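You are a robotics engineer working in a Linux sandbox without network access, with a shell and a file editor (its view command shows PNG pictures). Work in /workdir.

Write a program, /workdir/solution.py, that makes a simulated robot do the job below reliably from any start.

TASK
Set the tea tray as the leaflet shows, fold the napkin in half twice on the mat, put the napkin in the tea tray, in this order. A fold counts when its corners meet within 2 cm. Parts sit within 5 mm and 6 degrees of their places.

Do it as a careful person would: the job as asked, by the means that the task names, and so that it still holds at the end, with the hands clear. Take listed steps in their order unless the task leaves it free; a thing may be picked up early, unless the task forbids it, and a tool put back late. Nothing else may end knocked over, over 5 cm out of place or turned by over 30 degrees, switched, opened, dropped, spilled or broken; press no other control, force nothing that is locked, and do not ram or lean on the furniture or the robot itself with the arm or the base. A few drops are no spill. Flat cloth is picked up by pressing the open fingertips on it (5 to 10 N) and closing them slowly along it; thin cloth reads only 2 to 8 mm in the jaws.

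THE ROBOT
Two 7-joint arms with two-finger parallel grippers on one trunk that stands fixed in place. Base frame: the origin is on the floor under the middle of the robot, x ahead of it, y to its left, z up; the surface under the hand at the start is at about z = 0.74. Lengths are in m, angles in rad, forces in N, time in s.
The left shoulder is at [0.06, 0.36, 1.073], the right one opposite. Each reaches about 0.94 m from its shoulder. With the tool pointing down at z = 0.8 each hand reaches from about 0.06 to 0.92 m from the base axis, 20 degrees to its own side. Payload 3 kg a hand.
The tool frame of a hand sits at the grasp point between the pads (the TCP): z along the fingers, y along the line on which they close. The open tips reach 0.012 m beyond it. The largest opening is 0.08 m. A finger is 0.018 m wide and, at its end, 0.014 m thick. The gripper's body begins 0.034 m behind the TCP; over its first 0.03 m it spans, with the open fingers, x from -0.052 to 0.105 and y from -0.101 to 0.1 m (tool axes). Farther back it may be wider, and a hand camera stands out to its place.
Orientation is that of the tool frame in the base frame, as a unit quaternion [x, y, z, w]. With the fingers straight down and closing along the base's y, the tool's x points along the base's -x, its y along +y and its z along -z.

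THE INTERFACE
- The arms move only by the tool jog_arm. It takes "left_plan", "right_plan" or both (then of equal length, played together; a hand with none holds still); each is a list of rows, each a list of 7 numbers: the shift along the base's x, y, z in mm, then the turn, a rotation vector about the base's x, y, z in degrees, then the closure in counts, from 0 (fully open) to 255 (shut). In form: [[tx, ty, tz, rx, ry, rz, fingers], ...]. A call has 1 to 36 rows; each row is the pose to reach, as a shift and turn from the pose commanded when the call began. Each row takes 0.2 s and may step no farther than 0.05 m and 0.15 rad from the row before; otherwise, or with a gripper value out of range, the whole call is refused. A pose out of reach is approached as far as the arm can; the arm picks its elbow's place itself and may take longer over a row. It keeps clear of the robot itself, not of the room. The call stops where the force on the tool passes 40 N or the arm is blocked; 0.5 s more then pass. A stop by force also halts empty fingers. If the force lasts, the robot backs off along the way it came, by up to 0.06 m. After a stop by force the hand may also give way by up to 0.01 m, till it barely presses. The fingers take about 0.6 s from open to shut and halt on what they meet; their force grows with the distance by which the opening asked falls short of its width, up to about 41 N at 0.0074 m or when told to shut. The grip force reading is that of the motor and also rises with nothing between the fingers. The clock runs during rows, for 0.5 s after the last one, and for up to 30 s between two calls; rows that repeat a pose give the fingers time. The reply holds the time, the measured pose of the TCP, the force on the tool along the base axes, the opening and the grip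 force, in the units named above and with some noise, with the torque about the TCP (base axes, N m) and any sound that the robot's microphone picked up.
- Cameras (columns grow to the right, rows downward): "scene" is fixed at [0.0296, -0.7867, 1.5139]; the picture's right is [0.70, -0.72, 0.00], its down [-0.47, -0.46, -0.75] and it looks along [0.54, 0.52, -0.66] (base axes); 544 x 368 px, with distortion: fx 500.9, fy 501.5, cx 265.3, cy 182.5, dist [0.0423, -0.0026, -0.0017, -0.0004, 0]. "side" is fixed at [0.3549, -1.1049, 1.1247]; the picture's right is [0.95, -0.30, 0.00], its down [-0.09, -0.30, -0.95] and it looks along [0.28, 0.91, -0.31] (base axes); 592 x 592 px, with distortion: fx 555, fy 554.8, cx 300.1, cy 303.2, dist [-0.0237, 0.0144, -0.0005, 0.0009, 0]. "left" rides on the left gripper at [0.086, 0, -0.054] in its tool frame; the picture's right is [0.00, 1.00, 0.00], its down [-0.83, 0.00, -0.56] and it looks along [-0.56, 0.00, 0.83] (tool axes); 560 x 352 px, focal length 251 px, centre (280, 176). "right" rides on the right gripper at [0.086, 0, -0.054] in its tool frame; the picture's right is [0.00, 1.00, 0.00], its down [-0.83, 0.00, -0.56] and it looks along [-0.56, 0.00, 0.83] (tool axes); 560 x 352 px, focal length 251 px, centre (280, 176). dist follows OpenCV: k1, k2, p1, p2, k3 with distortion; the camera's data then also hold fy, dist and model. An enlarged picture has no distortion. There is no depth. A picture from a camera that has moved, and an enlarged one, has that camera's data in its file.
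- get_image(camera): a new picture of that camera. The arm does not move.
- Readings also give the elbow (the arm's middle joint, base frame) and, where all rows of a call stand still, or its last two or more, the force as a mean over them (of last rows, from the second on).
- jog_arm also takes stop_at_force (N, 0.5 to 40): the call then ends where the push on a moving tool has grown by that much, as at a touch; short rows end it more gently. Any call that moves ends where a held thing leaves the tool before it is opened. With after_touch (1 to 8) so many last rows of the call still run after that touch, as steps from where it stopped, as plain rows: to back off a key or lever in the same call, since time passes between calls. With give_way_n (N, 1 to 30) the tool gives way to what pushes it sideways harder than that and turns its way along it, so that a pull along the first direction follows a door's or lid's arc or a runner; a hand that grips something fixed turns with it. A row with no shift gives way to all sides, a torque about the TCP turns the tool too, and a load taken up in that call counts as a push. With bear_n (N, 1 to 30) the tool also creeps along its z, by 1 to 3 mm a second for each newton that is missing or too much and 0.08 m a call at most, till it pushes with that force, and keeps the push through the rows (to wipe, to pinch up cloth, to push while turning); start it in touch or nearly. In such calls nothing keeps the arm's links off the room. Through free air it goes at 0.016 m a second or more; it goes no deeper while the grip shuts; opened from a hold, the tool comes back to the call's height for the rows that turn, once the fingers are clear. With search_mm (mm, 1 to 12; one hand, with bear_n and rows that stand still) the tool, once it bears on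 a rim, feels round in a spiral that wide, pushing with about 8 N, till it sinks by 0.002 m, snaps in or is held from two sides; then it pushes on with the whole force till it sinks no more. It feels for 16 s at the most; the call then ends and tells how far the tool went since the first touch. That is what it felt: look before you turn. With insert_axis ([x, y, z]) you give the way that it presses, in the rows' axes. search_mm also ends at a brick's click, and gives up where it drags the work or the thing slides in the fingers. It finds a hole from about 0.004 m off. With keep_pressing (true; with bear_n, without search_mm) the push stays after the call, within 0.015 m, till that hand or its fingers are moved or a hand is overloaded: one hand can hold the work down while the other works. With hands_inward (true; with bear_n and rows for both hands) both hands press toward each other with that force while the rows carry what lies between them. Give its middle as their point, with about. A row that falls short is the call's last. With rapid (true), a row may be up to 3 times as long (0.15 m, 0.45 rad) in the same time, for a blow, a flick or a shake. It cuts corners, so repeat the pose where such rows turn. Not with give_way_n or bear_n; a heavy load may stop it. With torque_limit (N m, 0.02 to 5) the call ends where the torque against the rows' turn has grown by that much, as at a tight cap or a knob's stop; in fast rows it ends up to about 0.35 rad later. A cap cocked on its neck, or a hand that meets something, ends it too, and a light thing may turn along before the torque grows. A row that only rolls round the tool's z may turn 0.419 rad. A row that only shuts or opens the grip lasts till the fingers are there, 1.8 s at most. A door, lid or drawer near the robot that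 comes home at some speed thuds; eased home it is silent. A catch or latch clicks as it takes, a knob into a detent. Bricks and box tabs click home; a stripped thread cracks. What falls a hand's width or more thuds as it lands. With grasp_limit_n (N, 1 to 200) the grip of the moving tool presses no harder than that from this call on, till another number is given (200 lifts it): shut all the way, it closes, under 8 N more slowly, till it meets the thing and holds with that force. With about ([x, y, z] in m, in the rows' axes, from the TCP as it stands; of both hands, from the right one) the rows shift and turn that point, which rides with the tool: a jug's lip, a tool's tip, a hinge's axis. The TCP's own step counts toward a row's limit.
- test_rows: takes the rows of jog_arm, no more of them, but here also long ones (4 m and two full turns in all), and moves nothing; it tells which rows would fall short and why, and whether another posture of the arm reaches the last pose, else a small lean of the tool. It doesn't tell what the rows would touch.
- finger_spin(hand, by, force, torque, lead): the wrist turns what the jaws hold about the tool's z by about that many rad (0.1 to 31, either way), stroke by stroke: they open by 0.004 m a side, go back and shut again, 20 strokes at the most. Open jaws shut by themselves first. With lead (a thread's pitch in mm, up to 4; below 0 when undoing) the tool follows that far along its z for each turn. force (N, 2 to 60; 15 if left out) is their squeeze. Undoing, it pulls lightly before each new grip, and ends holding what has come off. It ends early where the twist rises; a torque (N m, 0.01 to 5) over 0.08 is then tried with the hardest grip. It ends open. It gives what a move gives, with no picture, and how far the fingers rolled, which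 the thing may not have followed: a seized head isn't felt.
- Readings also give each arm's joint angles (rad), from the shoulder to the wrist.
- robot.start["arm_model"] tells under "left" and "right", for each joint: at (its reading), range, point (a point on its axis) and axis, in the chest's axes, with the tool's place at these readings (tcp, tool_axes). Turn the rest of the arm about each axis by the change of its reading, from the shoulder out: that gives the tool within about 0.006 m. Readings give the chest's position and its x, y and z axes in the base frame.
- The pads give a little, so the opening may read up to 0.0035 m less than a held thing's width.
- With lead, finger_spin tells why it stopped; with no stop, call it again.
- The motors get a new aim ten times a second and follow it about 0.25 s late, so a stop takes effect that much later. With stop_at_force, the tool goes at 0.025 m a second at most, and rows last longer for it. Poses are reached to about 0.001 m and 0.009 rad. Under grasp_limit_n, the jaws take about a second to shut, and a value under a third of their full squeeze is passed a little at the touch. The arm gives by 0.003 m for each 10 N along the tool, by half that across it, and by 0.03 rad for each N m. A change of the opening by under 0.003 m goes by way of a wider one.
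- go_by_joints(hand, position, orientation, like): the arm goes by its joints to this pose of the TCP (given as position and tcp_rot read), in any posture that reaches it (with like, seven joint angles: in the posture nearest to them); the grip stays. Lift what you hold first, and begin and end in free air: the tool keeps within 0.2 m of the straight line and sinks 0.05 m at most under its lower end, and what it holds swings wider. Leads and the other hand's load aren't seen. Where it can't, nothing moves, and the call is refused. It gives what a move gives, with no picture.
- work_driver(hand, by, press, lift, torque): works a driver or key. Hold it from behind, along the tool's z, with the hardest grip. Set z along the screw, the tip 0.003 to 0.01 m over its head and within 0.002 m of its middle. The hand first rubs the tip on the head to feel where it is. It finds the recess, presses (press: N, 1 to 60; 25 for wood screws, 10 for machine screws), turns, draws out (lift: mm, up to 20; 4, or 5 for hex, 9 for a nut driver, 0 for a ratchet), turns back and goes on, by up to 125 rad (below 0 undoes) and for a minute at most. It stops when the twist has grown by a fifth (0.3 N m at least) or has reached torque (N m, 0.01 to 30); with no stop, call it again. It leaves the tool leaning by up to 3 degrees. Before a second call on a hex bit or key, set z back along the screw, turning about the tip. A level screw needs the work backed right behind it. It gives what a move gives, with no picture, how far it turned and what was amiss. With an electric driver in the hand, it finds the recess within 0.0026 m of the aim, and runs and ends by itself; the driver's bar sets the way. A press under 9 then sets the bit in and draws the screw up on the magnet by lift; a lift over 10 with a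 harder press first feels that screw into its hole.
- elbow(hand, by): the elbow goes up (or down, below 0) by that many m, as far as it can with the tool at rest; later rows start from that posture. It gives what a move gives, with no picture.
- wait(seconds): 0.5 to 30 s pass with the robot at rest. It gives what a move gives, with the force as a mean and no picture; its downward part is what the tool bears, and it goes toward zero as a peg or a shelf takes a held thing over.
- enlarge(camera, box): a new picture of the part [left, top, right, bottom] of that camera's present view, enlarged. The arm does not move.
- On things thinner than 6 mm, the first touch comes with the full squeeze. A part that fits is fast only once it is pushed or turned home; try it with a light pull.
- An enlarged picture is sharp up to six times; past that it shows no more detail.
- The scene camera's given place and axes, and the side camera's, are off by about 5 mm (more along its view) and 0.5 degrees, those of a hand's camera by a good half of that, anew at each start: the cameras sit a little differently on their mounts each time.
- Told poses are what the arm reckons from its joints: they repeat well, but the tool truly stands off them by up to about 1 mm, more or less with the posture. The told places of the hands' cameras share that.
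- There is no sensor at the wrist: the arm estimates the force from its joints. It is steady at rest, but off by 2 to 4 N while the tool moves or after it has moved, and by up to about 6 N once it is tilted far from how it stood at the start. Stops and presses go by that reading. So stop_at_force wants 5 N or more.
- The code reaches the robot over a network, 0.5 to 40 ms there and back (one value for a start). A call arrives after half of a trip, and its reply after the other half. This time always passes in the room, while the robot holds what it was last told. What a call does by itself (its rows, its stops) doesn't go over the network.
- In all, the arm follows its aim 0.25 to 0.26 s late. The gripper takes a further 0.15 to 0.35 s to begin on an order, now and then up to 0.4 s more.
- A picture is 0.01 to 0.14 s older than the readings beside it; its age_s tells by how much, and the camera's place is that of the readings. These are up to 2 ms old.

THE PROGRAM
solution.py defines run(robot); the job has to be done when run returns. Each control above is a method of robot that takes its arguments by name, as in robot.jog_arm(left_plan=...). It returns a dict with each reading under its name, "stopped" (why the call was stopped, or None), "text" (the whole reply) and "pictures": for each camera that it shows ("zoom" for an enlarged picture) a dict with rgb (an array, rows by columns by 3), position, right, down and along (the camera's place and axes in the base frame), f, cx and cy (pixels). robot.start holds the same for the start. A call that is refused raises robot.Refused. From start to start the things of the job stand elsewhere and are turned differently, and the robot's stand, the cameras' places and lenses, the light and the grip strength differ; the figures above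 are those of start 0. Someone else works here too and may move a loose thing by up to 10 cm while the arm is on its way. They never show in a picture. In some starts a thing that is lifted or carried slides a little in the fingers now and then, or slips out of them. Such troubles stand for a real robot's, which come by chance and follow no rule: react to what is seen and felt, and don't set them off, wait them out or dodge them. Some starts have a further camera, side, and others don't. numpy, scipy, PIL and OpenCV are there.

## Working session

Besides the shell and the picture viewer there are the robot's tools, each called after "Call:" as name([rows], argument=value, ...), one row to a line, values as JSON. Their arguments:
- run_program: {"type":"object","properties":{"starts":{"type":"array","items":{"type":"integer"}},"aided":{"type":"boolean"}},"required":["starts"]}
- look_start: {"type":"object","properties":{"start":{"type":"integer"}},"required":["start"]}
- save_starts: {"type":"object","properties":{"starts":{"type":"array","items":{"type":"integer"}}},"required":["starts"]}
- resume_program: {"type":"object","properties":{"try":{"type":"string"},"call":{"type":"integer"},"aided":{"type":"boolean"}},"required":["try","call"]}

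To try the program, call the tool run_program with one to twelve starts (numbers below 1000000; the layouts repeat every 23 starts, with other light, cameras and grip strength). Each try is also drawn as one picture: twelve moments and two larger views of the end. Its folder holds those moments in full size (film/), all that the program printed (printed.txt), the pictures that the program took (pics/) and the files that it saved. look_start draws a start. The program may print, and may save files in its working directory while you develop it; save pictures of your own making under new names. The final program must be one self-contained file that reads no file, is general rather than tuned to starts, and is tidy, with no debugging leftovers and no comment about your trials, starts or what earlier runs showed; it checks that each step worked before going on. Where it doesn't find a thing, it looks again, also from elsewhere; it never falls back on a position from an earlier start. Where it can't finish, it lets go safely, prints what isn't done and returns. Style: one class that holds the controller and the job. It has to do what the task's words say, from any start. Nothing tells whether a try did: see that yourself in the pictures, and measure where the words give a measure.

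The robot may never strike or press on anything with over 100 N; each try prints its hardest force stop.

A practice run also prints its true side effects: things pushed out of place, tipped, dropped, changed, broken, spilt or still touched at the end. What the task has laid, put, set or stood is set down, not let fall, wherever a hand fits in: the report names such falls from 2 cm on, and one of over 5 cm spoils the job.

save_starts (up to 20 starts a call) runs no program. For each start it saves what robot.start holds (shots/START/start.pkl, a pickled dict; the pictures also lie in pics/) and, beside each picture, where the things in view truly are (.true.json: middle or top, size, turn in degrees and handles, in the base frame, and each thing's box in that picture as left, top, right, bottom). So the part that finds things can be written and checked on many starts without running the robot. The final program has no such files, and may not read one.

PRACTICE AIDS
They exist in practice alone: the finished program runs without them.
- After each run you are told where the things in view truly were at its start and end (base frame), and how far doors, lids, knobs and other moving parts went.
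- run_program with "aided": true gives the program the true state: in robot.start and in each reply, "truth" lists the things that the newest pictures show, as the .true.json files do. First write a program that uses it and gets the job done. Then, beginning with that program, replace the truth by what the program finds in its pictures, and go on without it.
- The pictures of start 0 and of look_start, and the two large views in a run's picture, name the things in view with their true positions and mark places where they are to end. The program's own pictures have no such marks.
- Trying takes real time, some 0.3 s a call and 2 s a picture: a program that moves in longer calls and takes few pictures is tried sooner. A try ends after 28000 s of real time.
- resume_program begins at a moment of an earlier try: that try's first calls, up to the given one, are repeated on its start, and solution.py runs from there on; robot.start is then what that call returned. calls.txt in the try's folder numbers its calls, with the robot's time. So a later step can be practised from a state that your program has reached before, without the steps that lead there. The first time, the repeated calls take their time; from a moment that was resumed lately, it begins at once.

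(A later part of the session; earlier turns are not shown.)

```bash
cd /workdir; cat src/5_tins.py src/6_cloth_see.py
```

```text
    # ---------------------------------------------------------------- setting the tray

    def set_tray(self):
        for _ in range(3):
            for name in PARTS:
                self.seat(name)
            if self.tray_is_set():
                return
        raise RuntimeError("the parts do not stay in their pockets")

    def seated(self, name):
        return name in self.parts and length(self.parts[name][:2] - self.pocket(name)) < 0.0055

    def tray_is_set(self):
        """Looks at the tray, from more sides if need be; a part that doesn't show in its pocket counts as lost."""
        unseen = set(PARTS)
        for shift in ((0.05, 0), (0.1, 0.09), (0.1, -0.09)):
            picture = self.look_at_tray(shift)
            unseen = {name for name in unseen if not self.find_part(picture, name, self.pocket(name), 0.006)}
            if not unseen:
                return True
        self.parts = {name: foot for name, foot in self.parts.items() if name not in unseen}
        return False

    def seat(self, name):
        """Brings one part into its pocket, by way of a free spot if the hand at the tray can't reach it."""
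        for attempt in range(12):
            if name not in self.parts:
                self.search(attempt)
            elif self.seated(name):
                return
            else:
                hand, target = self.tray_hand, at_height(self.pocket(name), TRAY_FLOOR_Z)
                room, hold, grip = self.plan_carry(hand, name, target)
                far = length(self.parts[name][:2] - SHOULDER[hand][:2]) > 0.74
                if room < 0.003 or (far and abs(hold[1]) > 15) or self.parts[name][1] * SIDE[hand] < -0.26:
                    target = self.relay_spot(name)
                    options = [(*self.plan_carry(side, name, target), side) for side in HANDS
                               if self.parts[name][1] * SIDE[side] > -0.26]
                    room, hold, grip, hand = max(options, key=lambda option: option[0])
                if room < -0.008:
                    del self.parts[name]
                elif self.pick(hand, name, grip):
                    self.put(hand, name, hold, target)
        raise RuntimeError(f"the {name} is not in its pocket")

    def search(self, attempt=0):
        """Looks over the whole table again for the tray and the loose parts, from another side at each attempt."""
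        pictures, yaw = [], (0, -35, 35)[attempt % 3]
        for ahead, lean in ((0.46, -14), (0.6, 0)):
            self.travel({hand: pose((ahead, 0.29 * SIDE[hand]), 1.17, yaw * SIDE[hand], (lean, 0)) for hand in HANDS})
            pictures += [self.picture(hand) for hand in HANDS]
        self.find_loose_things(pictures)

    def look_at_tray(self, shift=(0.0, 0.0)):
        """Finds the tray anew, looking at a point that is shifted from its middle; returns the picture."""
        for attempt in range(3):
            target = self.tray[:2] + shift @ axes(self.tray[2])
            picture = self.view([self.tray_hand], target, self.outline(self.tray, TRAY_HALF, 4)[0], 0.44, enlarged=False)
            score, place = self.fit_tray(picture, self.tray, 0.006, 2)
            if score > 0.5:
                self.place_tray(place)
            if score > 0.5 or self.find_tray([picture]):
                return picture
            self.search(attempt)
        raise RuntimeError("the tray was not found")

    def grips(self, hand, name, foot, depths, tilts, spare):
        """Grips on the part standing at `foot`, by depth, tilt and yaw, and the room that each leaves."""
        radius, height, _ = PARTS[name]
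        depth, tilt, yaw = np.meshgrid(depths, tilts, np.arange(-210, 211, 7.5), indexing="ij")
        poses = pose(foot, foot[2] + height - depth, yaw, tilt[..., None] * unit(yaw), min(80, 2000 * radius + spare))
        room = np.minimum(self.slack({hand: poses}, [name]), self.slack({hand: shifted(poses, z=0.06)}, [name]))
        palm = 0.031 - depth * np.cos(np.radians(tilt)) - radius * abs(np.sin(np.radians(tilt)))
        return poses, np.where(palm > 0.002, np.minimum(room, 0.02), -1)

    def plan_carry(self, hand, name, target):
        """The hold (depth, tilt) that suits both where the part stands and the target, its room, and the grip."""
        depths, tilts = vec(0.012, 0.016, 0.02), np.arange(-40, 41, 5.0)
        poses, here = self.grips(hand, name, self.parts[name], depths, tilts, 20)
        _, there = self.grips(hand, name, target, depths, tilts, 12)
        yaws = poses[0, 0, :, 3]
        room = np.minimum(here[..., None], there[..., None, :])
        worth = (room + 0.15 * (here[..., None] + there[..., None, :]) + 0.5 * depths[:, None, None, None]
                 - 0.0002 * abs(tilts + 2)[:, None, None]
                 - 1.5e-5 * (abs(yaws[:, None] - yaws) + abs(yaws[:, None] - self.aim[hand][3])))
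        best = np.unravel_index(np.argmax(worth), worth.shape)
        return room[best], (depths[best[0]], tilts[best[1]]), poses[best[:3]]

    def relay_spot(self, name):
        """A free and level spot that both hands reach."""
        radius, height, _ = PARTS[name]
        spots = self.plane(self.table.mean(0), (self.table[1] - self.table[0]) / 2 - 0.06, 0.02, TABLE_Z).reshape(-1, 3)
        spots = spots[abs(spots[:, 1]) < 0.23]
        mat_edge = (abs((spots[:, :2] - self.mat[:2]) @ axes(self.mat[2]).T) - self.mat_half).max(1)
        free = self.room(spots + UP * 0.02, [name]) - radius - 0.025
        if len(self.napkin):
            free = np.minimum(free, length(spots[:, None, :2] - self.napkin).min(1) - radius - 0.025)
        keep = (abs(mat_edge) > radius + 0.006) & (free > -0.015) & (length(spots - self.parts[name]) > 0.04)
        spots, free = spots[keep], free[keep]
        if not len(spots):
            raise RuntimeError("there is no free spot on the table")
        yaws = np.arange(-180, 181, 30)
        poses = pose(spots[:, None], TABLE_Z + height - 0.016, yaws)
        reach = [self.slack({hand: poses}, [name]).max(1) for hand in HANDS]
        far = np.max([length(spots[:, :2] - SHOULDER[hand][:2]) for hand in HANDS], 0)
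        worth = np.minimum(free, 0.025) + np.minimum(np.min(reach, 0), 0.02) - 0.03 * abs(far - 0.62)
        spot = spots[np.argmax(worth)]
        return at_height(spot, self.ground(spot[:2]))

    def sight(self, hand, grip, above, z, angle):
        """A pose above the grip from which the camera sees the place under it, at height z, at that angle to the tool."""
        high, tilt = shifted(grip, z=above), grip[4:6] @ unit(grip[3])
        eye = self.turn(high).apply(CAMERA_PLACE)
        ahead = -eye[:2] @ unit(grip[3]) - (high[2] + eye[2] - z) * np.tan(np.radians(angle + tilt))
        shares = np.linspace(0, 1, 9)
        options = shifted(high, shares[:, None] * ahead * unit(grip[3]))
        return self.within_reach(hand, options[np.argmax(np.minimum(self.slack({hand: options}), 0.008) + 0.01 * shares)])

    def pick(self, hand, name, grip):
        """Looks at the part from above it, takes it and lifts it; tells whether the hand has it."""
        (radius, height, _), expected = PARTS[name], self.parts[name]
        goals = {hand: self.sight(hand, grip, 0.1, expected[2] + height, 16)}
        if length(self.aim[OTHER[hand]][:2] - grip[:2]) < 0.3:
            goals[OTHER[hand]] = self.rest(OTHER[hand])
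        self.travel(goals, low=0.86)
        found = self.find_part(self.picture(hand), name, expected)
        if not found:
            del self.parts[name]
            return False
        self.parts[name], moved = found[1], found[1] - expected
        if length(moved) > 0.008:
            return False
        grip = shifted(grip, moved, moved[2])
        if self.move({hand: [shifted(grip, z=0.075), shifted(grip, z=0.04)]}, 0.12) or self.move({hand: [grip]}, 0.05):
            self.rise([hand])
            return False
        self.set_fingers({hand: 0}, grasp_limit_n=22)
        if abs(self.width(hand) - 2 * radius) > 0.007:
            self.set_fingers({hand: 80})
            self.rise([hand])
            return False
        self.load[hand] = name
        self.move({hand: [shifted(self.aim[hand], z=0.025)]}, 0.05)
        return self.still_holds(hand)

    def still_holds(self, hand):
        """Tells whether the hand still has its part; if not, the part counts as lost."""
        name = self.load[hand]
        if abs(self.width(hand) - 2 * PARTS[name][0]) < 0.007:
            return True
        self.load[hand] = None
        self.parts.pop(name, None)
        self.rise([hand], 0.05)
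        self.set_fingers({hand: 80})
        return False

    def hold_over(self, hand, name, hold, target):
        """The pose in which the held part stands on the target."""
        poses, room = self.grips(hand, name, target, *hold, 12)
        return shifted(poses.reshape(-1, 7)[np.argmax(room - 1.5e-5 * abs(poses[..., 3] - self.aim[hand][3]))], opening=0)

    def carry(self, hand, goal, hold):
        """Takes the held part to the goal over the other parts; tells whether the hand still has it."""
        goals = {hand: goal}
        if length(self.aim[OTHER[hand]][:2] - goal[:2]) < 0.35:
            goals[OTHER[hand]] = self.rest(OTHER[hand])
        self.travel(goals, 0.18, 0.83 + PARTS[self.load[hand]][1] - hold[0])
        return self.still_holds(hand)

    def put(self, hand, name, hold, target):
        """Sets the held part down at the target, which is its pocket or a free spot."""
        if target[2] == TRAY_FLOOR_Z:
            if self.insert(hand, name, hold):
                return self.release(hand, name, at_height(self.pocket(name), TRAY_FLOOR_Z))
            target = self.relay_spot(name) if self.load[hand] else None
        if self.load[hand]:
            down = self.hold_over(hand, name, hold, target)
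            if self.carry(hand, shifted(down, z=0.09), hold):
                if not self.move({hand: [shifted(down, z=0.025)]}, 0.09):
                    self.touch(hand, down[2] - 0.006)
                if self.still_holds(hand):
                    self.release(hand, name, target)
        return None

    def insert(self, hand, name, hold):
        """Lowers the held part into its pocket, feeling round for it if it lands on the rim; tells whether it is in."""
        for _ in range(3):
            down = self.hold_over(hand, name, hold, at_height(self.pocket(name), TRAY_FLOOR_Z))
            if not self.carry(hand, self.sight(hand, down, 0.13, POCKET_RIM_Z, 12), hold):
                return False
            score, place = self.fit_tray(self.picture(hand), self.tray, 0.006, 2)
            if score < 0.5:
                self.look_at_tray()
                continue
            self.place_tray(place)
            down = self.hold_over(hand, name, hold, at_height(self.pocket(name), TRAY_FLOOR_Z))
            if not self.carry(hand, shifted(down, z=0.085), hold):
                return False
            if not self.move({hand: [shifted(down, z=0.03)]}, 0.06):
                self.touch(hand, down[2] - 0.004)
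                met = self.aim[hand][2]
                if 0.007 < met - down[2] < 0.028:
                    self.play({hand: np.array([self.aim[hand]] * 4)}, bear_n=7, search_mm=4, insert_axis=[0, 0, -1])
                if self.aim[hand][2] < max(down[2] + 0.007, met - 0.01):
                    return self.still_holds(hand)
            self.rise([hand])
            if not self.still_holds(hand):
                return False
        return False

    def release(self, hand, name, foot):
        """Lets go of the part, rises and sees that it stayed; one that clings to a finger is pressed off."""
        radius, height, _ = PARTS[name]
        self.set_fingers({hand: 2000 * radius + 12})
        down = self.aim[hand]
        self.load[hand], self.parts[name] = None, foot
        for _ in range(3):
            self.rise([hand], 0.075)
            picture = self.picture(hand)
            if self.find_part(picture, name, foot, 0.008):
                return
            between = self.plane(self.aim[hand], (0.008, 0.008), 0.004, self.aim[hand][2] - 0.015) - at_height(radius * unit(down[3]), 0)
            if not np.nanmean(self.sample(dict(picture, clear=picture["clear"] | True), self.part_pixels(picture, name)[0], between)) > 0.8:
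                break
            self.move({hand: [shifted(down, z=0.02)]}, 0.05)
            self.touch(hand, down[2] - 0.009, 22)
        if foot[2] != TRAY_FLOOR_Z:
            del self.parts[name]
    # ---------------------------------------------------------------- seeing the napkin

    def flatten(self, picture, centre, half):
        """The picture laid on the mat: where it shows the napkin, and how red that is there."""
        points = self.plane(centre, (half, half), CELL, CLOTH_Z)
        shows = self.sample(picture, self.napkin_pixels(picture), points)
        red = self.sample(picture, np.clip(picture["colour"][..., 0] + 0.1, 0, 0.9), points)
        return dict(points=points[..., :2], layers=np.dstack([shows, red]))

    def look_at_napkin(self, hands=HANDS, height=0.48):
        """A view of the whole napkin from above, with its outline and the corners that lie clear."""
        for attempt in range(6):
            if not len(self.napkin):
                self.search(attempt)
                continue
            middle = (self.napkin.min(0) + self.napkin.max(0)) / 2
            ring = unit(np.arange(0, 360, 15))
            cover = self.napkin[np.argmax(self.napkin @ ring.T, 0)] + (0.05 + 0.02 * attempt) * ring
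            cloth = self.flatten(self.view(hands, middle, cover, height + 0.025 * attempt), middle, 0.4)
            shows = cloth["layers"][..., 0]
            pieces = self.blobs((shows > 0.5) & (self.room(at_height(cloth["points"], 0.78), ["tray"]) > 0.004), 1500)
            self.napkin = cloth["points"][pieces[0]][::40] if pieces else np.zeros((0, 2))
            if not pieces:
                continue
            if attempt >= 2 or not (self.morph(pieces[0], cv2.MORPH_DILATE, 3) & np.isnan(shows)).any():
                return self.describe(cloth, ndimage.binary_fill_holes(pieces[0]))
        raise RuntimeError("the napkin was not found")

    def describe(self, cloth, mask):
        shows = cloth["layers"][..., 0]
        shows[...] = np.where(np.isnan(shows), np.nan, mask)
        cloth.update(inside=cloth["points"][mask], area=mask.sum() * CELL ** 2, tips=self.tips(cloth))
        corners = [self.fit_corner(cloth, *tip) for tip in cloth["tips"]]
        cloth["corners"] = []
        for corner in sorted(corners, key=lambda corner: -corner["score"]):
            if corner["score"] > 0.55 and all(length(corner["at"] - other["at"]) > 0.02 for other in cloth["corners"]):
                cloth["corners"].append(corner)
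        return cloth

    @staticmethod
    def quad(cloth):
        """The four points of the outline that span the most, anticlockwise: place, way into the cloth and score as a corner."""
        inside = cloth["inside"]
        hull = cv2.convexHull(inside.astype(np.float32))[:, 0].astype(float)
        cross = np.outer(hull[:, 0], hull[:, 1]) - np.outer(hull[:, 1], hull[:, 0])
        triangles = cross[:, :, None] + cross[None] + cross.T[:, None]
        i, j = np.unravel_index(np.argmax(triangles.max(2) - triangles.min(2)), cross.shape)
        result = []
        for tip in hull[[i, triangles[i, j].argmin(), j, triangles[i, j].argmax()]]:
            near = [corner for corner in cloth["corners"] if length(corner["at"] - tip) < 0.14 * (corner["score"] - 0.45)]
            inward = normed(inside[length(inside - tip) < 0.04].mean(0) - tip)
            result.append(dict(near[0], inward=normed(near[0]["edges"].sum(0))) if near else dict(at=tip, inward=inward, score=0.4))
        return result

    def tips(self, cloth):
        """The points at which the outline juts out, each with the direction that leads into the cloth."""
        shows, radius = cloth["layers"][..., 0], int(0.024 / CELL)
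        mask = shows > 0.5
        disc = cv2.getStructuringElement(cv2.MORPH_ELLIPSE, (2 * radius + 1,) * 2) / (np.pi * radius ** 2)
        share = cv2.filter2D(np.nan_to_num(shows), -1, disc)
        rim = mask & ~self.morph(mask, cv2.MORPH_ERODE, 1) & (share < 0.4)
        inside, tips = cloth["points"][mask], []
        for point in cloth["points"][rim][np.argsort(share[rim])]:
            if all(length(point - tip) > 0.025 for tip, _ in tips):
                tips.append((point, normed(inside[length(inside - point) < 0.04].mean(0) - point)))
        return tips[:12]

    @staticmethod
    def read(cloth, points):
        """The view's layers at points of the mat, given as rows by columns."""
        cells = ((points - cloth["points"][0, 0]) / CELL).astype(np.float32)
        return cv2.remap(cloth["layers"], cells[..., 1], cells[..., 0], cv2.INTER_LINEAR, borderValue=(np.nan,) * 4)

    @staticmethod
    def plaid(material):
        """How red the napkin is at these places, measured from its white corner."""
        white = np.clip(0.5 + (PLAID / 6 - abs(wrap(material - PLAID / 6, 0, PLAID))) / 0.003, 0, 1)
        return (1 - 0.7 * white[..., 0]) * (1 - 0.7 * white[..., 1])

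    def fit_patch(self, cloth, place, offsets, red, inside, stages):
        """Moves a patch, given as offsets from a place (x, y, angle), to where it fits best: (score, place)."""
        known = np.isfinite(inside)
        plain = inside > 0.5
        red = normed(red[plain] - red[plain].mean())
        for reach, swing in stages:
            places = place + np.stack(grid(*[np.linspace(-r, r, 7) for r in (*np.broadcast_to(reach, 2), swing)]), -1)
            places[:, :2] = place[:2] + (places[:, :2] - place[:2]) @ axes(place[2])
            points = places[:, None, :2] + offsets[:, :1] * unit(places[:, 2])[:, None] + offsets[:, 1:] * unit(places[:, 2] + 90)[:, None]
            shows, seen = np.moveaxis(self.read(cloth, points), -1, 0)
            seen = np.nan_to_num(seen[:, plain], nan=0.45)
            wrong = np.nan_to_num(abs(shows - inside), nan=0.3)
            scores = normed(seen - seen.mean(1, keepdims=True)) @ red - wrong[:, plain].mean(1)
            if (known & ~plain).any():
                scores -= 0.8 * wrong[:, known & ~plain].mean(1)
            place = places[np.argmax(scores)]
        return scores.max(), place

    def fit_corner(self, cloth, tip, inward):
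        """The napkin's corner that fits a tip best: its place, its two edges and where in the plaid they begin."""
        steps = np.r_[-0.009, -0.006, -0.003, np.arange(0.002, 0.047, 0.003)]
        offsets = np.stack(grid(steps, steps), -1)
        inside = (offsets > 0).all(1).astype(float)
        fits = []
        for begins in itertools.product((0, PLAID / 3), repeat=2):
            fits.append((*self.fit_patch(cloth, vec(*tip, heading(inward) - 45), offsets, self.plaid(offsets + begins), inside,
                                         ((0.006, 21), (0.002, 6))), begins))
        score, place, begins = max(fits, key=lambda fit: fit[0])
        return dict(score=score, at=place[:2], edges=axes(place[2]), begins=vec(*begins))

    def fit_plaid(self, cloth, place, begins, along, across, reach):
        """Moves a place (x, y, angle) that stands for a corner of the plaid till the checks in a box beside it fit."""
        offsets = np.stack(grid(np.arange(*along, 0.003), np.arange(*across, 0.003)), -1)
        return self.fit_patch(cloth, place, offsets, self.plaid(offsets + begins), np.ones(len(offsets)),
                              ((reach, 9), (0.003, 3), (0.001, 1)))

    @staticmethod
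    def next_corner(begins, steps=1):
        """Where in the plaid the edges begin at the corner that comes so many steps later, anticlockwise."""
        for _ in range(steps % 4):
            begins = vec(begins[1], PLAID / 3 - begins[0])
        return begins

    def border(self, cloth, start, way):
        """The point at which a strip that leads that way from the start leaves the cloth."""
        along, aside = np.arange(0, 0.07, 0.0005), np.linspace(-0.012, 0.012, 9)
        strip = start + aside[:, None, None] * unit(way + 90) + along[:, None] * unit(way)
        return start + 0.0005 * np.median(np.nansum(self.read(cloth, strip)[..., 0], 1)) * unit(way)

    def middles(self, cloth):
        """The middles of opposite edges that lie flat, found by counting the checks from a clear corner.

        Each entry holds both middles (x, y, the edge's direction) and where in the plaid the first edge begins.
        """
        found = []
        for corner, back in itertools.product([tip for tip in self.quad(cloth) if tip["score"] > 0.8], (0, 1)):
            begins, places = self.next_corner(corner["begins"], -back), [vec(*corner["at"], heading(corner["edges"][0]) - 90 * back)]
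            for along, across in [(checks * (1 - 2 * back), 0) for checks in (1.0, 2.0, 2.0)] + [(0, 2.0)] * 5:
                score, place = self.fit_plaid(cloth, placed(places[-1], (along * PLAID, across * PLAID, 0)), begins, (-0.03, 0.03),
                                              (-0.042, -0.006) if across else (0.006, 0.042), 0.006)
                if score < 0.6:
                    break
                places.append(place)
            else:
                pair = places[3], places[-1] + vec(0, 0, 180)
                misses = [length(self.border(cloth, placed(place, (0, 0.03, 0))[:2], place[2] - 90) - place[:2]) for place in pair]
                if max(misses) < 0.0045 and all(length(place[:2] - other[0][:2]) > 0.05 for place in pair for other in found):
                    found.append((*pair, begins))
        return found

    def read_fold(self, cloth, fold):
        """Measures a folded napkin, given roughly which way its fold faces and how its top layer's plaid begins.

        Returns None if it hasn't that shape. Else the fold gains, for the left end, the middle and the right end
        of the open edge: the top layer's places there, and the gaps (along, aside) to the layer under it.
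        """
        tips = np.array([tip["at"] for tip in self.quad(cloth)])
        tips = np.roll(tips, -np.argmax(tips @ unit(fold["facing"] + 45)), 0)
        sides = np.roll(tips, -1, 0) - tips
        if (abs(length(sides) - np.tile([NAPKIN / 2, fold["long"]], 2)) > 0.045).any():
            return None
        facing = heading(sides[3] - sides[1] + (sides[2] - sides[0]) @ axes(90)) - 90
        frame, tops, gaps, scores, widths = axes(facing), [], [], [], []
        for index, side in ((1, 1), (2, -1)):
            inner = tips[index] + vec(0.03, -0.03 * side) @ frame
            outer = self.border(cloth, inner, facing + 180) + self.border(cloth, inner, facing + 90 * side) - inner
            score, top = self.fit_plaid(cloth, vec(*(outer + vec(0.01, -0.008 * side) @ frame), facing + 90 * (index - 2)),
                                        self.next_corner(fold["begins"], index - 2), (0.004, 0.046), (0.004, 0.046), 0.012)
            own = top[2] - 90 * (index - 2)
            inner = top[:2] + vec(0.022, -0.022 * side) @ axes(own)
            gaps.append([(length(self.border(cloth, inner, own + turn) - inner) - 0.023) * sign for turn, sign in ((180, -1), (90 * side, side))])
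            widths.append(2 * (self.border(cloth, top[:2] + vec(0.125, -0.045 * side) @ frame, facing) - top[:2]) @ frame[0] - NAPKIN)
            tops.append(top[:2])
            scores.append(score)
        _, middle = self.fit_plaid(cloth, vec(*np.mean(tops, 0), facing - 90), self.next_corner(fold["begins"], -1),
                                   (-0.033, 0.033), (0.004, 0.04), 0.011)
        inner = middle[:2] + 0.022 * frame[0]
        aside = gaps[0][1] + gaps[1][1]
        gaps.insert(1, [0.023 - length(self.border(cloth, inner, facing + 180) - inner), aside])
        tops.insert(1, middle[:2])
        return dict(fold, facing=facing, tops=np.array(tops), gaps=np.array(gaps), widths=vec(*widths), scores=vec(*scores), cloth=cloth)
```

```bash
cd /workdir; cat src/7_cloth.py src/7_fold.py
```

```text
    # ---------------------------------------------------------------- planning a lay

    def assignments(self, name):
        """The ways to give the holds of a lay to the hands."""
        return [(self.tray_hand,)] if name == "carry" else list(itertools.permutations(HANDS, len(LAYS[name]["holds"])))

    @staticmethod
    def handy(hand, xy, yaw):
        """The yaw, taken round to where the wrist has its range at that place."""
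        return wrap(yaw, heading(xy - SHOULDER[hand][:2]) - 45 * SIDE[hand])

    @staticmethod
    def crowding(room, wanted=0.015):
        return 20 * np.maximum(wanted - room, 0) + 200 * np.maximum(min(wanted, 0) - room, 0)

    def pinches(self, name, hold, hand, grips, wanted=0.015):
        """The poses, by flip and tilt, in which the hand can take the grips (x, y, yaw), and what each costs."""
        lay, xy = LAYS[name], grips[..., None, None, :2]
        tilts, flips = vec(*lay["tilts"][hold]), vec(*lay["flips"])[:, None]
        yaw = self.handy(hand, xy, grips[..., None, None, 2] + flips)
        poses = pose(xy, PINCH_Z, yaw, tilts[:, None] * unit(yaw), lay["opening"])
        return poses, self.crowding(self.slack({hand: poses}), wanted) + 0.0002 * ((tilts - tilts[0]) ** 2 + flips)

    def footprint(self, name, sites):
        """Points of the napkin as it lies after the lay at these sites."""
        back, front, half = LAYS[name]["covers"]
        x, y = grid(np.linspace(back, front, 5), np.linspace(-half, half, 5))
        return placed(sites[..., None, :], np.c_[x, y, 0 * x])[..., :2]

    def sites(self, name):
        """The best frames (x, y, yaw) for a lay, with their costs: on the mat, clear of things, good for the next grips."""
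        lay = LAYS[name]
        to_end = (-np.mean(lay["covers"][:2]), 0, 0)
        if name == "carry":
            return placed(placed(self.tray, [[*COMPARTMENT, turn] for turn in (90, -90)]), to_end), np.zeros(2)
        x, y, yaw = grid(np.linspace(-0.12, 0.08, 11), np.linspace(-0.15, 0.15, 11), np.arange(0, 360, 15))
        sites = placed(placed(self.mat, np.c_[x, y, yaw]), to_end)
        cloth = self.footprint(name, sites)
        overhang = np.maximum((abs((cloth - self.mat[:2]) @ axes(self.mat[2]).T) - self.mat_half).max(-1) + 0.015, 0)
        off_table = np.maximum(self.table[0] - cloth, cloth - self.table[1]).max(-1)
        room = np.minimum(self.room(at_height(cloth, CLOTH_Z + 0.01)), -off_table).min(-1)
        costs = ((6 if lay["exact"] else 2) * (overhang.max(-1) + 3 * overhang.mean(-1))
                 + 0.5 * self.crowding(room, 0.04) + 0.3 * np.hypot(x, y))
        best = np.argsort(costs)[:1500]
        sites, costs = sites[best], costs[best]
        costs += self.ease(name, placed(sites[:, None], [(0, *hold) for hold in lay["holds"]]), 0.015 if lay["exact"] else -0.04)
        best = np.argsort(costs)[:700]
        sites, costs = sites[best], costs[best]
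        costs += 1.5 * self.ease(lay["then"][0], placed(sites[:, None], lay["then"][1:]), 0.028)
        best = np.argsort(costs)[:220]
        return sites[best], costs[best]

    def ease(self, name, grips, wanted):
        """What it costs to have the hands just over each of these sets of grips."""
        costs = []
        for hands in self.assignments(name):
            chosen, total = {}, 0
            for hold, hand in enumerate(hands):
                poses, own = self.pinches(name, hold, hand, grips[:, hold], wanted)
                own = own.reshape(len(grips), -1)
                chosen[hand], total = pick_along(poses.reshape(len(grips), -1, 7), own.argmin(1)), total + own.min(1)
            costs.append(total + 0.5 * self.crowding(self.slack(chosen), 0))
        return np.min(costs, 0)

    def leaned(self, hand, poses, tilts):
        """The poses, each with the lean that suits it best, and what they cost; near the mat level tips are best."""
        along = [tilt * unit(poses[..., 3]) for tilt in tilts]
        outward = normed(poses[..., :2] - SHOULDER[hand][:2])
        leans = np.stack(along + [along[0] + angle * outward for angle in (12, 22, 32, 44)], -2)
        options = pose(poses[..., None, :2], poses[..., None, 2], poses[..., None, 3], leans, 0)
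        uneven = abs((leans * unit(options[..., 3] + 90)).sum(-1)) * (options[..., 2] < 0.78)
        costs = self.crowding(self.slack({hand: options})) + 0.0001 * length(leans - along[0][..., None, :]) ** 2 + 0.02 * uneven
        return pick_along(options, costs.argmin(-1)), costs.min(-1)

    def plan_lay(self, name, choices):
        """The best of the choices (cost, grips) for a lay: its site and each hand's poses from the pinch on; or None."""
        lay, options = LAYS[name], []
        if not choices:
            return None
        sites, site_costs = self.sites(name)
        for (cost, grips), hands in itertools.product(choices, self.assignments(name)):
            starts, start_costs = self.first_poses(name, hands, grips)
            if start_costs.min() > 1.2:
                continue
            swing = wrap(sites[:, 2] - 90 - heading(grips[-1, :2] - grips[0, :2])) if len(hands) == 2 else 0 * site_costs
            totals, ways = (cost + site_costs + 2e-5 * swing ** 2)[:, None, None] + start_costs, []
            for hold, hand in enumerate(hands):
                aside, yaw = lay["holds"][hold]
                aside = np.sign(aside) * min(abs(aside), length(grips[0, :2] - grips[-1, :2]) / 2 + lay["widen"])
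                places = placed(sites[:, None], [(x, aside, yaw) for x, _ in lay["way"]])[:, None]
                twist = wrap(sites[:, 2] + yaw - grips[hold, 2] - swing)
                first = starts[hand][:, 0, 3] if hold == 0 else starts[hand][0, :, 3]
                yaws = (first + (swing + twist)[:, None])[..., None]
                if len(hands) == 1:
                    yaws = self.handy(hand, places[..., -1:, :2], yaws)
                way, costs = self.leaned(hand, pose(places, vec(*lay["way"])[:, 1], yaws), lay["tilts"][hold])
                totals = totals + np.expand_dims(costs.max(-1), 2 - hold)
                ways.append(way)
            if len(hands) == 2:
                both = np.broadcast_arrays(ways[0][:, :, None], ways[1][:, None])
                totals += self.crowding(self.slack(dict(zip(hands, both))).min(-1), 0.008)
            else:
                room = self.slack({hands[0]: ways[0], OTHER[hands[0]]: self.rest(OTHER[hands[0]])}, apart=0.04)
                totals += self.crowding(room.min(-1), 0.008)[..., None]
            for site, *flips in np.transpose(np.unravel_index(np.argsort(totals, None)[:8], totals.shape)):
                options.append((totals[(site, *flips)], sites[site], grips,
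                                {hand: [starts[hand][tuple(flips)], *ways[hold][site, flips[hold]]] for hold, hand in enumerate(hands)}))
        plans = []
        for cost, site, grips, ways in sorted(options, key=lambda option: option[0])[:16]:
            ways = self.lifted(name, ways)
            rows = self.rows({hand: way[0] for hand, way in ways.items()}, ways, 0.1, 30)
            plans.append(dict(cost=cost + self.crowding(self.slack(rows).min(), 0.005), site=site, grips=grips, ways=ways,
                              done=False))
        return min((plan for plan in plans if plan["cost"] < 7), key=lambda plan: plan["cost"], default=None)

    def first_poses(self, name, hands, grips):
        """The best poses for taking the grips, and their costs, by the flip of the first hand and of the second."""
        poses, costs = {}, 0
        for hold, hand in enumerate(hands):
            own, own_costs = self.pinches(name, hold, hand, grips[hold])
            poses[hand] = own[:, None, :, None] if hold == 0 else own[None, :, None, :]
            costs = costs + (own_costs[:, None, :, None] if hold == 0 else own_costs[None, :, None, :])
        shape = (*costs.shape[:2], -1)
        poses = {hand: np.broadcast_to(own, (*costs.shape, 7)).reshape(*shape, 7) for hand, own in poses.items()}
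        costs = costs.reshape(shape) + self.crowding(self.slack(poses), 0.004)
        return {hand: pick_along(own, costs.argmin(-1)) for hand, own in poses.items()}, costs.min(-1)

    def lifted(self, name, ways):
        """The ways with the poses that lead from the pinch up to where the napkin hangs, turning about the hands' middle."""
        ends = np.array([way[:2] for way in ways.values()])
        middles, spans = ends[..., :2].mean(0), ends[0, :, :2] - ends[-1, :, :2]
        swing = wrap(heading(spans[1]) - heading(spans[0]))
        shares = vec(0, 0, 0.2, 0.4, 0.6, 0.8)
        heights = vec(0.2, 0.9, 1, 1, 1, 1) if LAYS[name]["exact"] else vec(0.1, 0.4, 0.7, 0.9, 1, 1)
        line = np.interp(shares, (0, 1), length(spans))[:, None] * unit(heading(spans[0]) + shares * swing)
        result = {}
        for hold, (hand, way) in enumerate(ways.items()):
            xy = middles[0] + shares[:, None] * (middles[1] - middles[0]) + (0.5 - hold) * line
            poses = pose(xy, way[0][2] + heights * (way[1][2] - way[0][2]), way[0][3] + shares * (way[1][3] - way[0][3]))
            result[hand] = np.array([way[0], *self.leaned(hand, poses, [way[0][4:6] @ unit(way[0][3])])[0], *way[1:]])
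        return result

    # ---------------------------------------------------------------- handling the napkin

    def lay(self, name, cloth, choices):
        """Pinches the napkin by the best of the choices, lifts it and lays it down.

        Returns None if no choice is in reach; else the plan, in which "done" tells whether it was carried out.
        """
        plan = self.plan_lay(name, choices)
        if not plan:
            return None
        lay, ways = LAYS[name], plan["ways"]
        sweeps = {hand: lay["sweep"] * lay["opening"] / 2000 * unit(grip[2] - yaw)
                  for hand, grip, (_, yaw) in zip(ways, plan["grips"], lay["holds"])}
        self.travel({**{hand: self.rest(hand) for hand in HANDS},
                     **{hand: self.within_reach(hand, shifted(way[0], z=0.095)) for hand, way in ways.items()}}, low=0.86)
        downs, bare = {}, set()
        for hand, way in ways.items():
            near = self.flatten(self.picture(hand), way[0][:2], 0.2)
            offset = self.offset(cloth, near, way[0][:2], lay["exact"])
            if offset is None:
                return plan
            downs[hand] = shifted(way[0], offset + sweeps[hand])
            pads = placed(downs[hand][[0, 1, 3]], [(0, side * (0.005 + lay["opening"] / 2000), 0) for side in (-1, 1)])
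            if not (self.read(near, pads[None, :, :2])[..., 0] > 0.5).any():
                bare.add(hand)
        if self.pinch(downs, sweeps, bare, dict(zip(ways, lay["thick"]))):
            plan["done"] = self.draw(self.rows(self.aim, {hand: way[1:] for hand, way in ways.items()}, lay["speed"]))
        if plan["done"]:
            self.napkin = self.footprint(name, plan["site"])
        self.let_go(list(ways), plan["done"] * lay["leave"] * unit(plan["site"][2]), lay["press"])
        return plan

    def draw(self, rows):
        """Carries the cloth along the rows; tells whether it got to the end.

        It goes on after a slip, and with the hands nearer together if the cloth is taut; after a bump it goes back.
        """
        reached = 0
        for _ in range(6):
            stopped = self.play({hand: own[reached:] for hand, own in rows.items()})
            if not stopped:
                return True
            reached += np.argmin(sum(length(own[reached:, :3] - self.aim[hand][:3]) for hand, own in rows.items()))
            across = normed(self.aim["right"][:3] - self.aim["left"][:3])
            taut = len(rows) == 2 and min(SIDE[hand] * across @ self.now[hand + "_force"] for hand in rows) > 4
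            if taut:
                inward = normed(rows["right"][:, :2] - rows["left"][:, :2])
                rows = {hand: shifted(own, 0.018 * SIDE[hand] * inward) for hand, own in rows.items()}
            self.move({hand: [own[reached]] for hand, own in rows.items()}, 0.1)
            if not taut and "left the tool" not in stopped:
                break
        self.play({hand: own[reached::-1] for hand, own in rows.items()})
        return False

    def offset(self, cloth, near, at, exact):
        """How far from `at` a close view shows that spot of the napkin; None if the napkin has been moved."""
        steps = np.arange(-0.045, 0.046, 0.003)
        offsets = np.stack(grid(steps, steps), -1)
        shows, red = np.nan_to_num(self.read(cloth, at + offsets[None])[0]).T
        score, place = self.fit_patch(near, vec(*at, 0), offsets, red, shows, ((0.006, 2), (0.0012, 0.5)))
        if score > 0.55:
            return place[:2] - at
        there = np.nanmean(self.read(near, at + 0.3 * offsets[None])[..., 0]) > 0.3
        return np.zeros(2) if there and not exact else None

    def skimming(self, poses, gap):
        """The poses at the height where the fingertips pass that far above the mat."""
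        along, across = (np.radians(abs((poses[..., 4:6] * unit(poses[..., 3] + turn)).sum(-1))) for turn in (0, 90))
        tips = 0.012 * np.cos(np.hypot(along, across)) + 0.009 * np.sin(along) + (0.014 + poses[..., 6] / 2000) * np.sin(across)
        return shifted(poses, z=MAT_Z + tips + gap - poses[..., 2])

    def pinch(self, downs, sweeps, bare, thick):
        """Presses the open fingers on the cloth and closes them along it; tells whether all hands hold enough of it.

        The hands in `bare` stand astride a narrow end, and close just above the mat.
        """
        for attempt in range(3):
            self.move({hand: [self.skimming(down, 0.05), self.skimming(down, 0.012)] for hand, down in downs.items()}, 0.1)
            for hand, down in downs.items():
                self.touch(hand, self.skimming(down, 0.0015 - 0.0004 * attempt if hand in bare else -0.003)[2], 5)
            shares = np.r_[0, np.linspace(0, 1, 8), 1, 1, 1]
            rows = {hand: shifted(self.aim[hand], -shares[:, None] * sweeps[hand], opening=(1 - shares) * down[6])
                    for hand, down in downs.items()}
            pressing = {hand: own for hand, own in rows.items() if hand not in bare}
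            if pressing and not self.play(pressing, bear_n=7, insert_axis=[0, 0, -1], grasp_limit_n=200):
                rows = {hand: own for hand, own in rows.items() if hand in bare}
            for hand, own in rows.items():
                own[:, 2] = max(self.aim[hand][2], self.skimming(own[0], 0.0007)[2])
                own[:, 6] = np.minimum(own[:, 6], 1000 * self.width(hand))
            if rows:
                self.play(rows, grasp_limit_n=200)
            downs = {hand: shifted(down, opening=down[6] + 5) for hand, down in downs.items() if not thick[hand] < self.width(hand) < 0.02}
            if not downs:
                return True
            self.play({hand: shifted(self.aim[hand], z=0.002 + 0 * shares, opening=shares * down[6]) for hand, down in downs.items()})
        return False

    def let_go(self, hands, shift, press):
        """Opens the hands, if asked to with the tips on the cloth so that they spread its pleat, and takes them up."""
        shares = np.r_[np.linspace(0, 1, 6), 1]
        rows = {hand: shifted(self.aim[hand], shares[:, None] * shift, opening=46 * shares) for hand in hands}
        if press:
            rows = {hand: self.skimming(own, 0.0009) for hand, own in rows.items()}
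            self.move({hand: [own[0]] for hand, own in rows.items()}, 0.03)
        self.play(rows)
        self.rise(hands, 0.09)

    def stroke(self, lines):
        """Slides shut fingertips over the cloth along one line (from, to) or two at once; tells whether they reach."""
        yaw, tilt = grid(np.arange(0, 360, 15), (0, 11, 22, 32, -12, -24, -34, -44))
        options = []
        for hands in itertools.permutations(HANDS, len(lines)):
            ways, costs = {hand: self.rest(hand) for hand in HANDS}, np.zeros((1, 1))
            for hand, (start, end) in zip(hands, lines):
                yaws = self.handy(hand, start, yaw)
                poses = pose(np.array([start, start, end])[:, None], vec(0.06, 0, 0)[:, None] + PINCH_Z, yaws, tilt[:, None] * unit(yaws), 0)
                own = (self.crowding(self.slack({hand: poses}).min(0)) + 0.0002 * tilt ** 2
                       + 0.0005 * abs(yaws - self.rest(hand)[3]) - 0.2 * SIDE[hand] * start[1])
                best = np.expand_dims(np.argsort(own)[:20], HANDS.index(OTHER[hand]))
                ways[hand], costs = poses[:, best], costs + own[best]
            ways = dict(zip(HANDS, np.broadcast_arrays(*ways.values())))
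            costs = costs + self.crowding(self.slack(ways, apart=0.04 * (len(lines) == 1)).min(0))
            best = np.unravel_index(costs.argmin(), costs.shape)
            options.append((costs[best], {hand: ways[hand][(slice(None), *best)] for hand in hands}))
        cost, ways = min(options, key=lambda option: option[0])
        if cost > 1.2:
            return False
        self.travel({**{hand: self.rest(hand) for hand in HANDS}, **{hand: way[0] for hand, way in ways.items()}})
        self.move({hand: [self.skimming(way[1], 0.009)] for hand, way in ways.items()}, 0.1)
        for hand, way in ways.items():
            self.touch(hand, self.skimming(way[1], -0.005)[2], 5)
        self.move({hand: [shifted(self.aim[hand], (way[2] - way[1])[:2])] for hand, way in ways.items()}, 0.04,
                  bear_n=5, insert_axis=[0, 0, -1])
        self.rise(list(ways), 0.06)
        return True
```

```bash
cd /workdir; cat src/8_run.py; cat dev/tail.py; cat dev/sum.sh dev/fs.sh
```

```text
    # ---------------------------------------------------------------- spreading the napkin out

    def spread_out(self):
        """Works the napkin open till it lies flat enough to be folded; returns the view of it."""
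        strokes, stretched, last, tried = 0, [], None, 0
        for _ in range(26):
            cloth = self.look_at_napkin()
            share = cloth["area"] / NAPKIN ** 2
            if share > max(0.97 - 0.025 * tried, 0.86) and self.middles(cloth):
                return cloth
            if share > 0.7 and strokes < (7 if share > 0.93 else 4 if last == "square" or share > 0.88 else 2):
                strokes, tried = strokes + 1, tried + 1
                if self.smooth(cloth, stretched) or self.recentre(cloth):
                    continue
            if last == "sheet" and self.part_layers(cloth):
                last = None
                continue
            strokes, stretched = 0, []
            last = next((name for name, choices in self.ways_to_open(cloth) if self.lay(name, cloth, choices)), None)
        raise RuntimeError("the napkin could not be spread out")

    def smooth(self, cloth, stretched):
        """Pulls the worse diagonal long from both ends; one that is in `stretched` already is dragged by its better end."""
        quad = self.quad(cloth)
        good, bad = min((sorted(quad[first::2], key=lambda tip: -tip["score"]) for first in (0, 1)),
                        key=lambda ends: length(ends[0]["at"] - ends[1]["at"]) + 0.02 * ends[1]["score"])
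        way, short = normed(good["at"] - bad["at"]), max(0.467 - length(good["at"] - bad["at"]), 0)
        a, b = (tip["at"] + 0.022 * tip["inward"] for tip in (good, bad))
        if all(abs(way @ done) < 0.7 for done in stretched):
            stretched.append(way)
            pull = (short / 2 + 0.008) * way
            options = [[(a, a + (1 + share) * pull), (b, b - (1 - share) * pull)] for share in (0, -1, 1)]
        else:
            stretched.clear()
            pull = min(0.1, 2 * short + 0.025) * way
            options = [[(a, a + pull)], [(a, a + 0.6 * pull)], [(b, b - pull)]]
        return any(map(self.stroke, options))

    def recentre(self, cloth):
        """Drags a napkin that lies open to the place where the hands work on it best."""
        site = self.sites("sheet")[0][0]
        starts = np.array([tip["at"] + 0.03 * tip["inward"] for tip in self.quad(cloth)])
        arms = starts - starts.mean(0)
        ends = self.footprint("sheet", site).mean(0) + arms @ axes(wrap(site[2] + 45 - heading(arms[0] - arms[2]), 0, 90))
        lines = sorted(zip(starts, ends), key=lambda line: (line[0] - line[1]) @ (line[0] - starts.mean(0)))
        return length(ends - starts).max() > 0.025 and (self.stroke(lines[:2]) or self.stroke(lines[:1]))

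    def triangle(self, cloth):
        """The two ends of the outline's longest span and the point farthest from it, each with the way into the cloth."""
        inside = cloth["inside"]
        hull = cv2.convexHull(inside.astype(np.float32))[:, 0].astype(float)
        spans = length(hull[:, None] - hull)
        ends = hull[list(np.unravel_index(spans.argmax(), spans.shape))]
        heights = abs((hull - ends[0]) @ unit(heading(ends[1] - ends[0]) + 90))
        tips = [dict(at=tip, inward=normed(inside[length(inside - tip) < 0.05].mean(0) - tip)) for tip in (*ends, hull[heights.argmax()])]
        return tips, spans.max() > 0.39, heights.max() > 0.17

    def part_layers(self, cloth):
        """Where the napkin is doubled along a diagonal, draws the upper tip off the lower one."""
        (_, _, apex), long, high = self.triangle(cloth)
        start = apex["at"] + 0.055 * apex["inward"]
        return long and high and cloth["area"] < 0.6 * NAPKIN ** 2 and self.stroke([(start, start - 0.08 * apex["inward"])])

    def ways_to_open(self, cloth):
        """The lays that may open the napkin further, the most promising first, each with its choices of grips."""
        def grip(tip):
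            inward = normed(tip["edges"].sum(0)) if "edges" in tip else tip["inward"]
            return vec(*(tip["at"] + 0.036 * inward), heading(inward))

        corners = [dict(corner, cost=4 * (0.9 - corner["score"])) for corner in cloth["corners"] if corner["score"] > 0.68]
        pairs = []
        for mixed, plain in itertools.permutations(corners, 2):
            differ = mixed["begins"] != plain["begins"]
            if np.ptp(mixed["begins"]) > 0 and differ.sum() == 1 and length(mixed["at"] - plain["at"]) < NAPKIN + 0.02:
                pairs.append((mixed["cost"] + plain["cost"], (mixed, plain) if differ[1] else (plain, mixed)))
        tips, long, high = self.triangle(cloth)
        if long:
            ends = np.array([tip["at"] for tip in tips[:2]])
            sides = [corner for corner in corners if 0.12 < min(length(corner["at"] - ends)) and max(length(corner["at"] - ends)) < NAPKIN + 0.02]
            for side, end in itertools.product(sides or [dict(tips[2], cost=0.6)] * int(high), tips[:2]):
                bulk_on_right = (end["at"] - side["at"]) @ unit(grip(side)[2] + 90) > 0
                pairs.append((side["cost"] + 0.4, (side, end) if bulk_on_right else (end, side)))
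        if cloth["area"] > 0.55 * NAPKIN ** 2:
            quad, pairs, choices = self.quad(cloth), [], []
            for index in range(4):
                before, a, b, after = (quad[index - back] for back in (3, 2, 1, 0))
                cost = 4 * (0.9 - max(a["score"], b["score"])) + 1.5 * (0.9 - min(a["score"], b["score"])) + 12 * abs(0.32 - length(a["at"] - b["at"]))
                along = normed(b["at"] - a["at"])
                sides = normed(after["at"] - b["at"]), normed(before["at"] - a["at"])
                pairs.append((cost, (b, a)))
                choices.append((cost, np.array([[*(tip["at"] + 0.024 * (side - sign * along)), heading(side) + 90 * sign]
                                                for tip, side, sign in zip((b, a), sides, (1, -1))])))
            if cloth["area"] > 0.66 * NAPKIN ** 2:
                yield "square", choices
        yield "sheet", [(cost, np.array([grip(tip) for tip in pair])) for cost, pair in sorted(pairs, key=lambda pair: pair[0])[:4]]
        if long:
            yield "triangle", [(0, np.array([grip(tip) for tip in pair])) for pair in (tips[:2], tips[1::-1])]
        yield "rope", [(tip.get("cost", 1.5), grip(tip)[None]) for tip in corners + tips]
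        inner = cloth["inside"][np.argsort(length(cloth["inside"] - vec(0.55, self.mat[1])))[len(cloth["inside"]) // 20]]
        yield "rope", [(0, vec(*inner, yaw)[None]) for yaw in (0, 60, 120)]

    # ---------------------------------------------------------------- folding the napkin

    def fold_first(self, cloth):
        """Lifts the flat napkin by the middles of two opposite edges and lays it down doubled; returns the fold or None.

        The grips are a little off the middle, so that the lower layer shows and the next pinch can take both.
        """
        options = [option for a, b, begins in self.middles(cloth) for option in ((a, b, self.next_corner(begins, 2)), (b, a, begins))]
        choices = [(0, np.array([placed(left, (0.009, 0.022, 90)), placed(right, (-0.009, 0.022, 90))])) for left, right, _ in options]
        plan = self.lay("first", cloth, choices)
        if not plan:
            self.recentre(cloth)
        if not plan or not plan["done"]:
            return None
        begins = next(option[2] for option, (_, grips) in zip(options, choices) if grips is plan["grips"])
        return dict(facing=plan["site"][2], begins=begins, long=NAPKIN)

    def trim(self, fold):
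        """Slides the top layer of the doubled napkin till its corners fit and the lower edge shows; returns the fold or None."""
        for _ in range(5):
            fold = self.read_fold(self.look_at_napkin(), fold)
            if not fold:
                return None
            gaps, frame = fold["gaps"], axes(fold["facing"])
            misses = np.c_[gaps[:, 0] + vec(0.004, 0.008, 0.004), np.full(3, gaps[1, 1]) * vec(1, 0, 1)]
            excess = length(misses) - vec(0.009, 0.004, 0.009)
            if excess.max() < 0:
                break
            index = np.argmax(excess)
            start = fold["tops"][index] + vec(0.024, 0.024 * (index - 1)) @ frame
            if not self.stroke([(start, start + (misses[index] + 0.001 * normed(misses[index])) @ frame)]):
                break
        return fold

    def fold_second(self, fold):
        """Lifts the doubled napkin by the middles of its fold and of its open edge and lays it down; returns the fold or None."""
        cloth, facing = fold["cloth"], fold["facing"]
        begins, frame = self.next_corner(fold["begins"], -1), axes(facing)
        _, far = self.fit_plaid(cloth, vec(*(fold["tops"][1] + NAPKIN / 2 * frame[0]), facing - 90), begins,
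                                (-0.033, 0.033), (-0.06, -0.024), 0.009)
        near = fold["tops"][1] + vec(0.02, fold["gaps"][1, 1] / 2) @ frame
        grips = np.array([[*(self.border(cloth, far[:2] - 0.04 * frame[0], facing) - INSET * frame[0]), facing + 180],
                          [*(self.border(cloth, near, facing + 180) + 0.007 * frame[0]), facing]])
        plan = self.lay("second", cloth, [(0, grips + vec(*(0.004 * frame[1]), 0))])
        return dict(facing=plan["site"][2], begins=begins, long=NAPKIN / 2) if plan and plan["done"] else None

    def stow(self, fold):
        """Takes the folded napkin by the middle of its last fold and lays it in the tray; returns the fold or None."""
        cloth, facing = fold["cloth"], fold["facing"]
        nose = self.border(cloth, fold["tops"][::2].mean(0) + 0.125 * unit(facing), facing)
        plan = self.lay("carry", cloth, [(0, vec(*(nose - 0.022 * unit(facing)), facing + 90)[None])])
        return dict(fold, facing=plan["site"][2]) if plan and plan["done"] else None

    def place_napkin(self):
        fold = self.fold_first(self.spread_out())
        fold = fold and self.trim(fold)
        fold = fold and self.fold_second(fold)
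        fold = fold and self.read_fold(self.look_at_napkin(), fold)
        fold = fold and self.stow(fold)
        fold = fold and self.read_fold(self.look_at_napkin(), fold)

    def run(self):
        self.survey()
        self.set_tray()
        self.place_napkin()


def run(robot):
    TeaTrayJob(robot).run()


# ======== development tail
import pickle, traceback, time as _time
np.set_printoptions(precision=4,suppress=True,linewidth=200)
def _log(*a): open('log.txt','a').write(' '.join(map(str,a))+'\n')
def _fmt(v):
    if isinstance(v,np.ndarray): return str(np.round(v,4).tolist()) if v.size<=10 else f'<{v.shape}>'
    if isinstance(v,dict): return '<pic>' if 'rgb' in v else '<cloth>' if 'layers' in v else '{'+', '.join(f'{k}:{_fmt(x)}' for k,x in v.items())+'}'
    if isinstance(v,(list,tuple)): return '['+', '.join(map(_fmt,v[:8]))+']'
    if isinstance(v,(float,np.floating)): return f'{v:.4f}'
    return str(v)
_depth=[0]; _T={}; _n=[0]; _stack=[]
def _trace(name):
    f=getattr(TeaTrayJob,name)
    def g(s,*a,**k):
        _log(f"{s.now['time']:6.1f} #{getattr(s,'_calls',0)} "+'  '*_depth[0]+name,_fmt(a),_fmt(k) if k else ''); _depth[0]+=1; _stack.append(name)
        try: r=f(s,*a,**k)
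        finally: _depth[0]-=1; _stack.pop()
        if r is not None: _log('        '+'  '*_depth[0]+'-> '+name,_fmt(r))
        return r
    setattr(TeaTrayJob,name,g)
_call=TeaTrayJob.call
def _call2(s,control,**k):
    r=_call(s,control,**k); s._calls=getattr(s,'_calls',0)+1
    for t in r.get('truth') or []: _T[t['name']+('T' if 'top' in t else '')]=t
    hs=[h for h in HANDS if h+'_plan' in k]
    if control=='jog_arm':
        extra=[l for l in r['text'].split('\n') if not l.startswith(('time','left_','right_','chest','stops so far')) and 'joints allow' not in l and 'hardest press' not in l and 'head pan' not in l and l.strip()]
        if extra or 'bear_n' in k or 'grasp_limit_n' in k:
            _log('          '+'  '*_depth[0]+'.',' '.join(f"{h[0]}{s.now[h+'_position']} F{s.now[h+'_force']} w{s.width(h)} g{s.now[h+'_finger_force']}" for h in hs),' / '.join('touch' if 'as much as' in e else e[:200] for e in extra))
    return r
TeaTrayJob.call=_call2
_pic=TeaTrayJob.picture
def _pic2(s,hand,around=None):
    p=_pic(s,hand,around); _n[0]+=1
    name=f"p{_n[0]:03d}_{'_'.join(_stack[-2:])}"
    st={k:v for k,v in s.__dict__.items() if k not in('robot','now')}; st['now']={k:v for k,v in s.now.items() if k not in('pictures','truth','arm_model')}
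    pickle.dump((dict(p,rgb=p['rgb'].astype(np.uint8),colour=p['colour'].astype(np.float16)),st,dict(_T)),open(name+'.pkl','wb'))
    t=_T.get('napkin'); _log('          '+'  '*_depth[0]+'pic',name,hand,(f"open {t['lies_open']} {t['own_corners']}" if t and CLOTH_LOG else ''))
    return p
TeaTrayJob.picture=_pic2
CLOTH_LOG=False
for _name in 'survey set_tray seat search look_at_tray tray_is_set pick put insert release'.split(): _trace(_name)
def run(robot):
    job=TeaTrayJob(robot)
    try: job.run()
    except Exception as e: _log(''.join(l for l in traceback.format_tb(e.__traceback__) if ', in g\n' not in l)[-900:],repr(e)); print(repr(e))
    _log('END',job.now['time'],_fmt(job.parts),_fmt(job.tray))
#!/bin/bash
# sum.sh RUN START
grep -E 'LOOK|READ|HANG|JOINTS|leant|PLAN|stopped|pinch (False)|offset None|Error|END|blocked|short|FOLD' /workdir/runs/$1_start$2/log.txt | grep -v ' lay \[' | sed -E 's/; the commanded.*//; s/  +/ /g; s/F\[[^]]*\] //g' | cut -c1-${3:-170}
#!/bin/bash
for d in "$@"; do echo "== $d"; grep -E 'LOOK|READ|PLAN|FOLD|stopped|leant|pinch (False)|offset None|Error|NOTE|g[2-4][0-9]\.' /workdir/runs/$d/log.txt | grep -v ' lay \[' | sed -E 's/; the commanded.*//; s/  +/ /g; s/[lr]\[[^]]*\] F\[[^]]*\] //g; s/ mid.*//; s/hardest press.*N//' | awk '/LOOK/{printf "%s",$0;next} {print}' | cut -c1-200; done
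```

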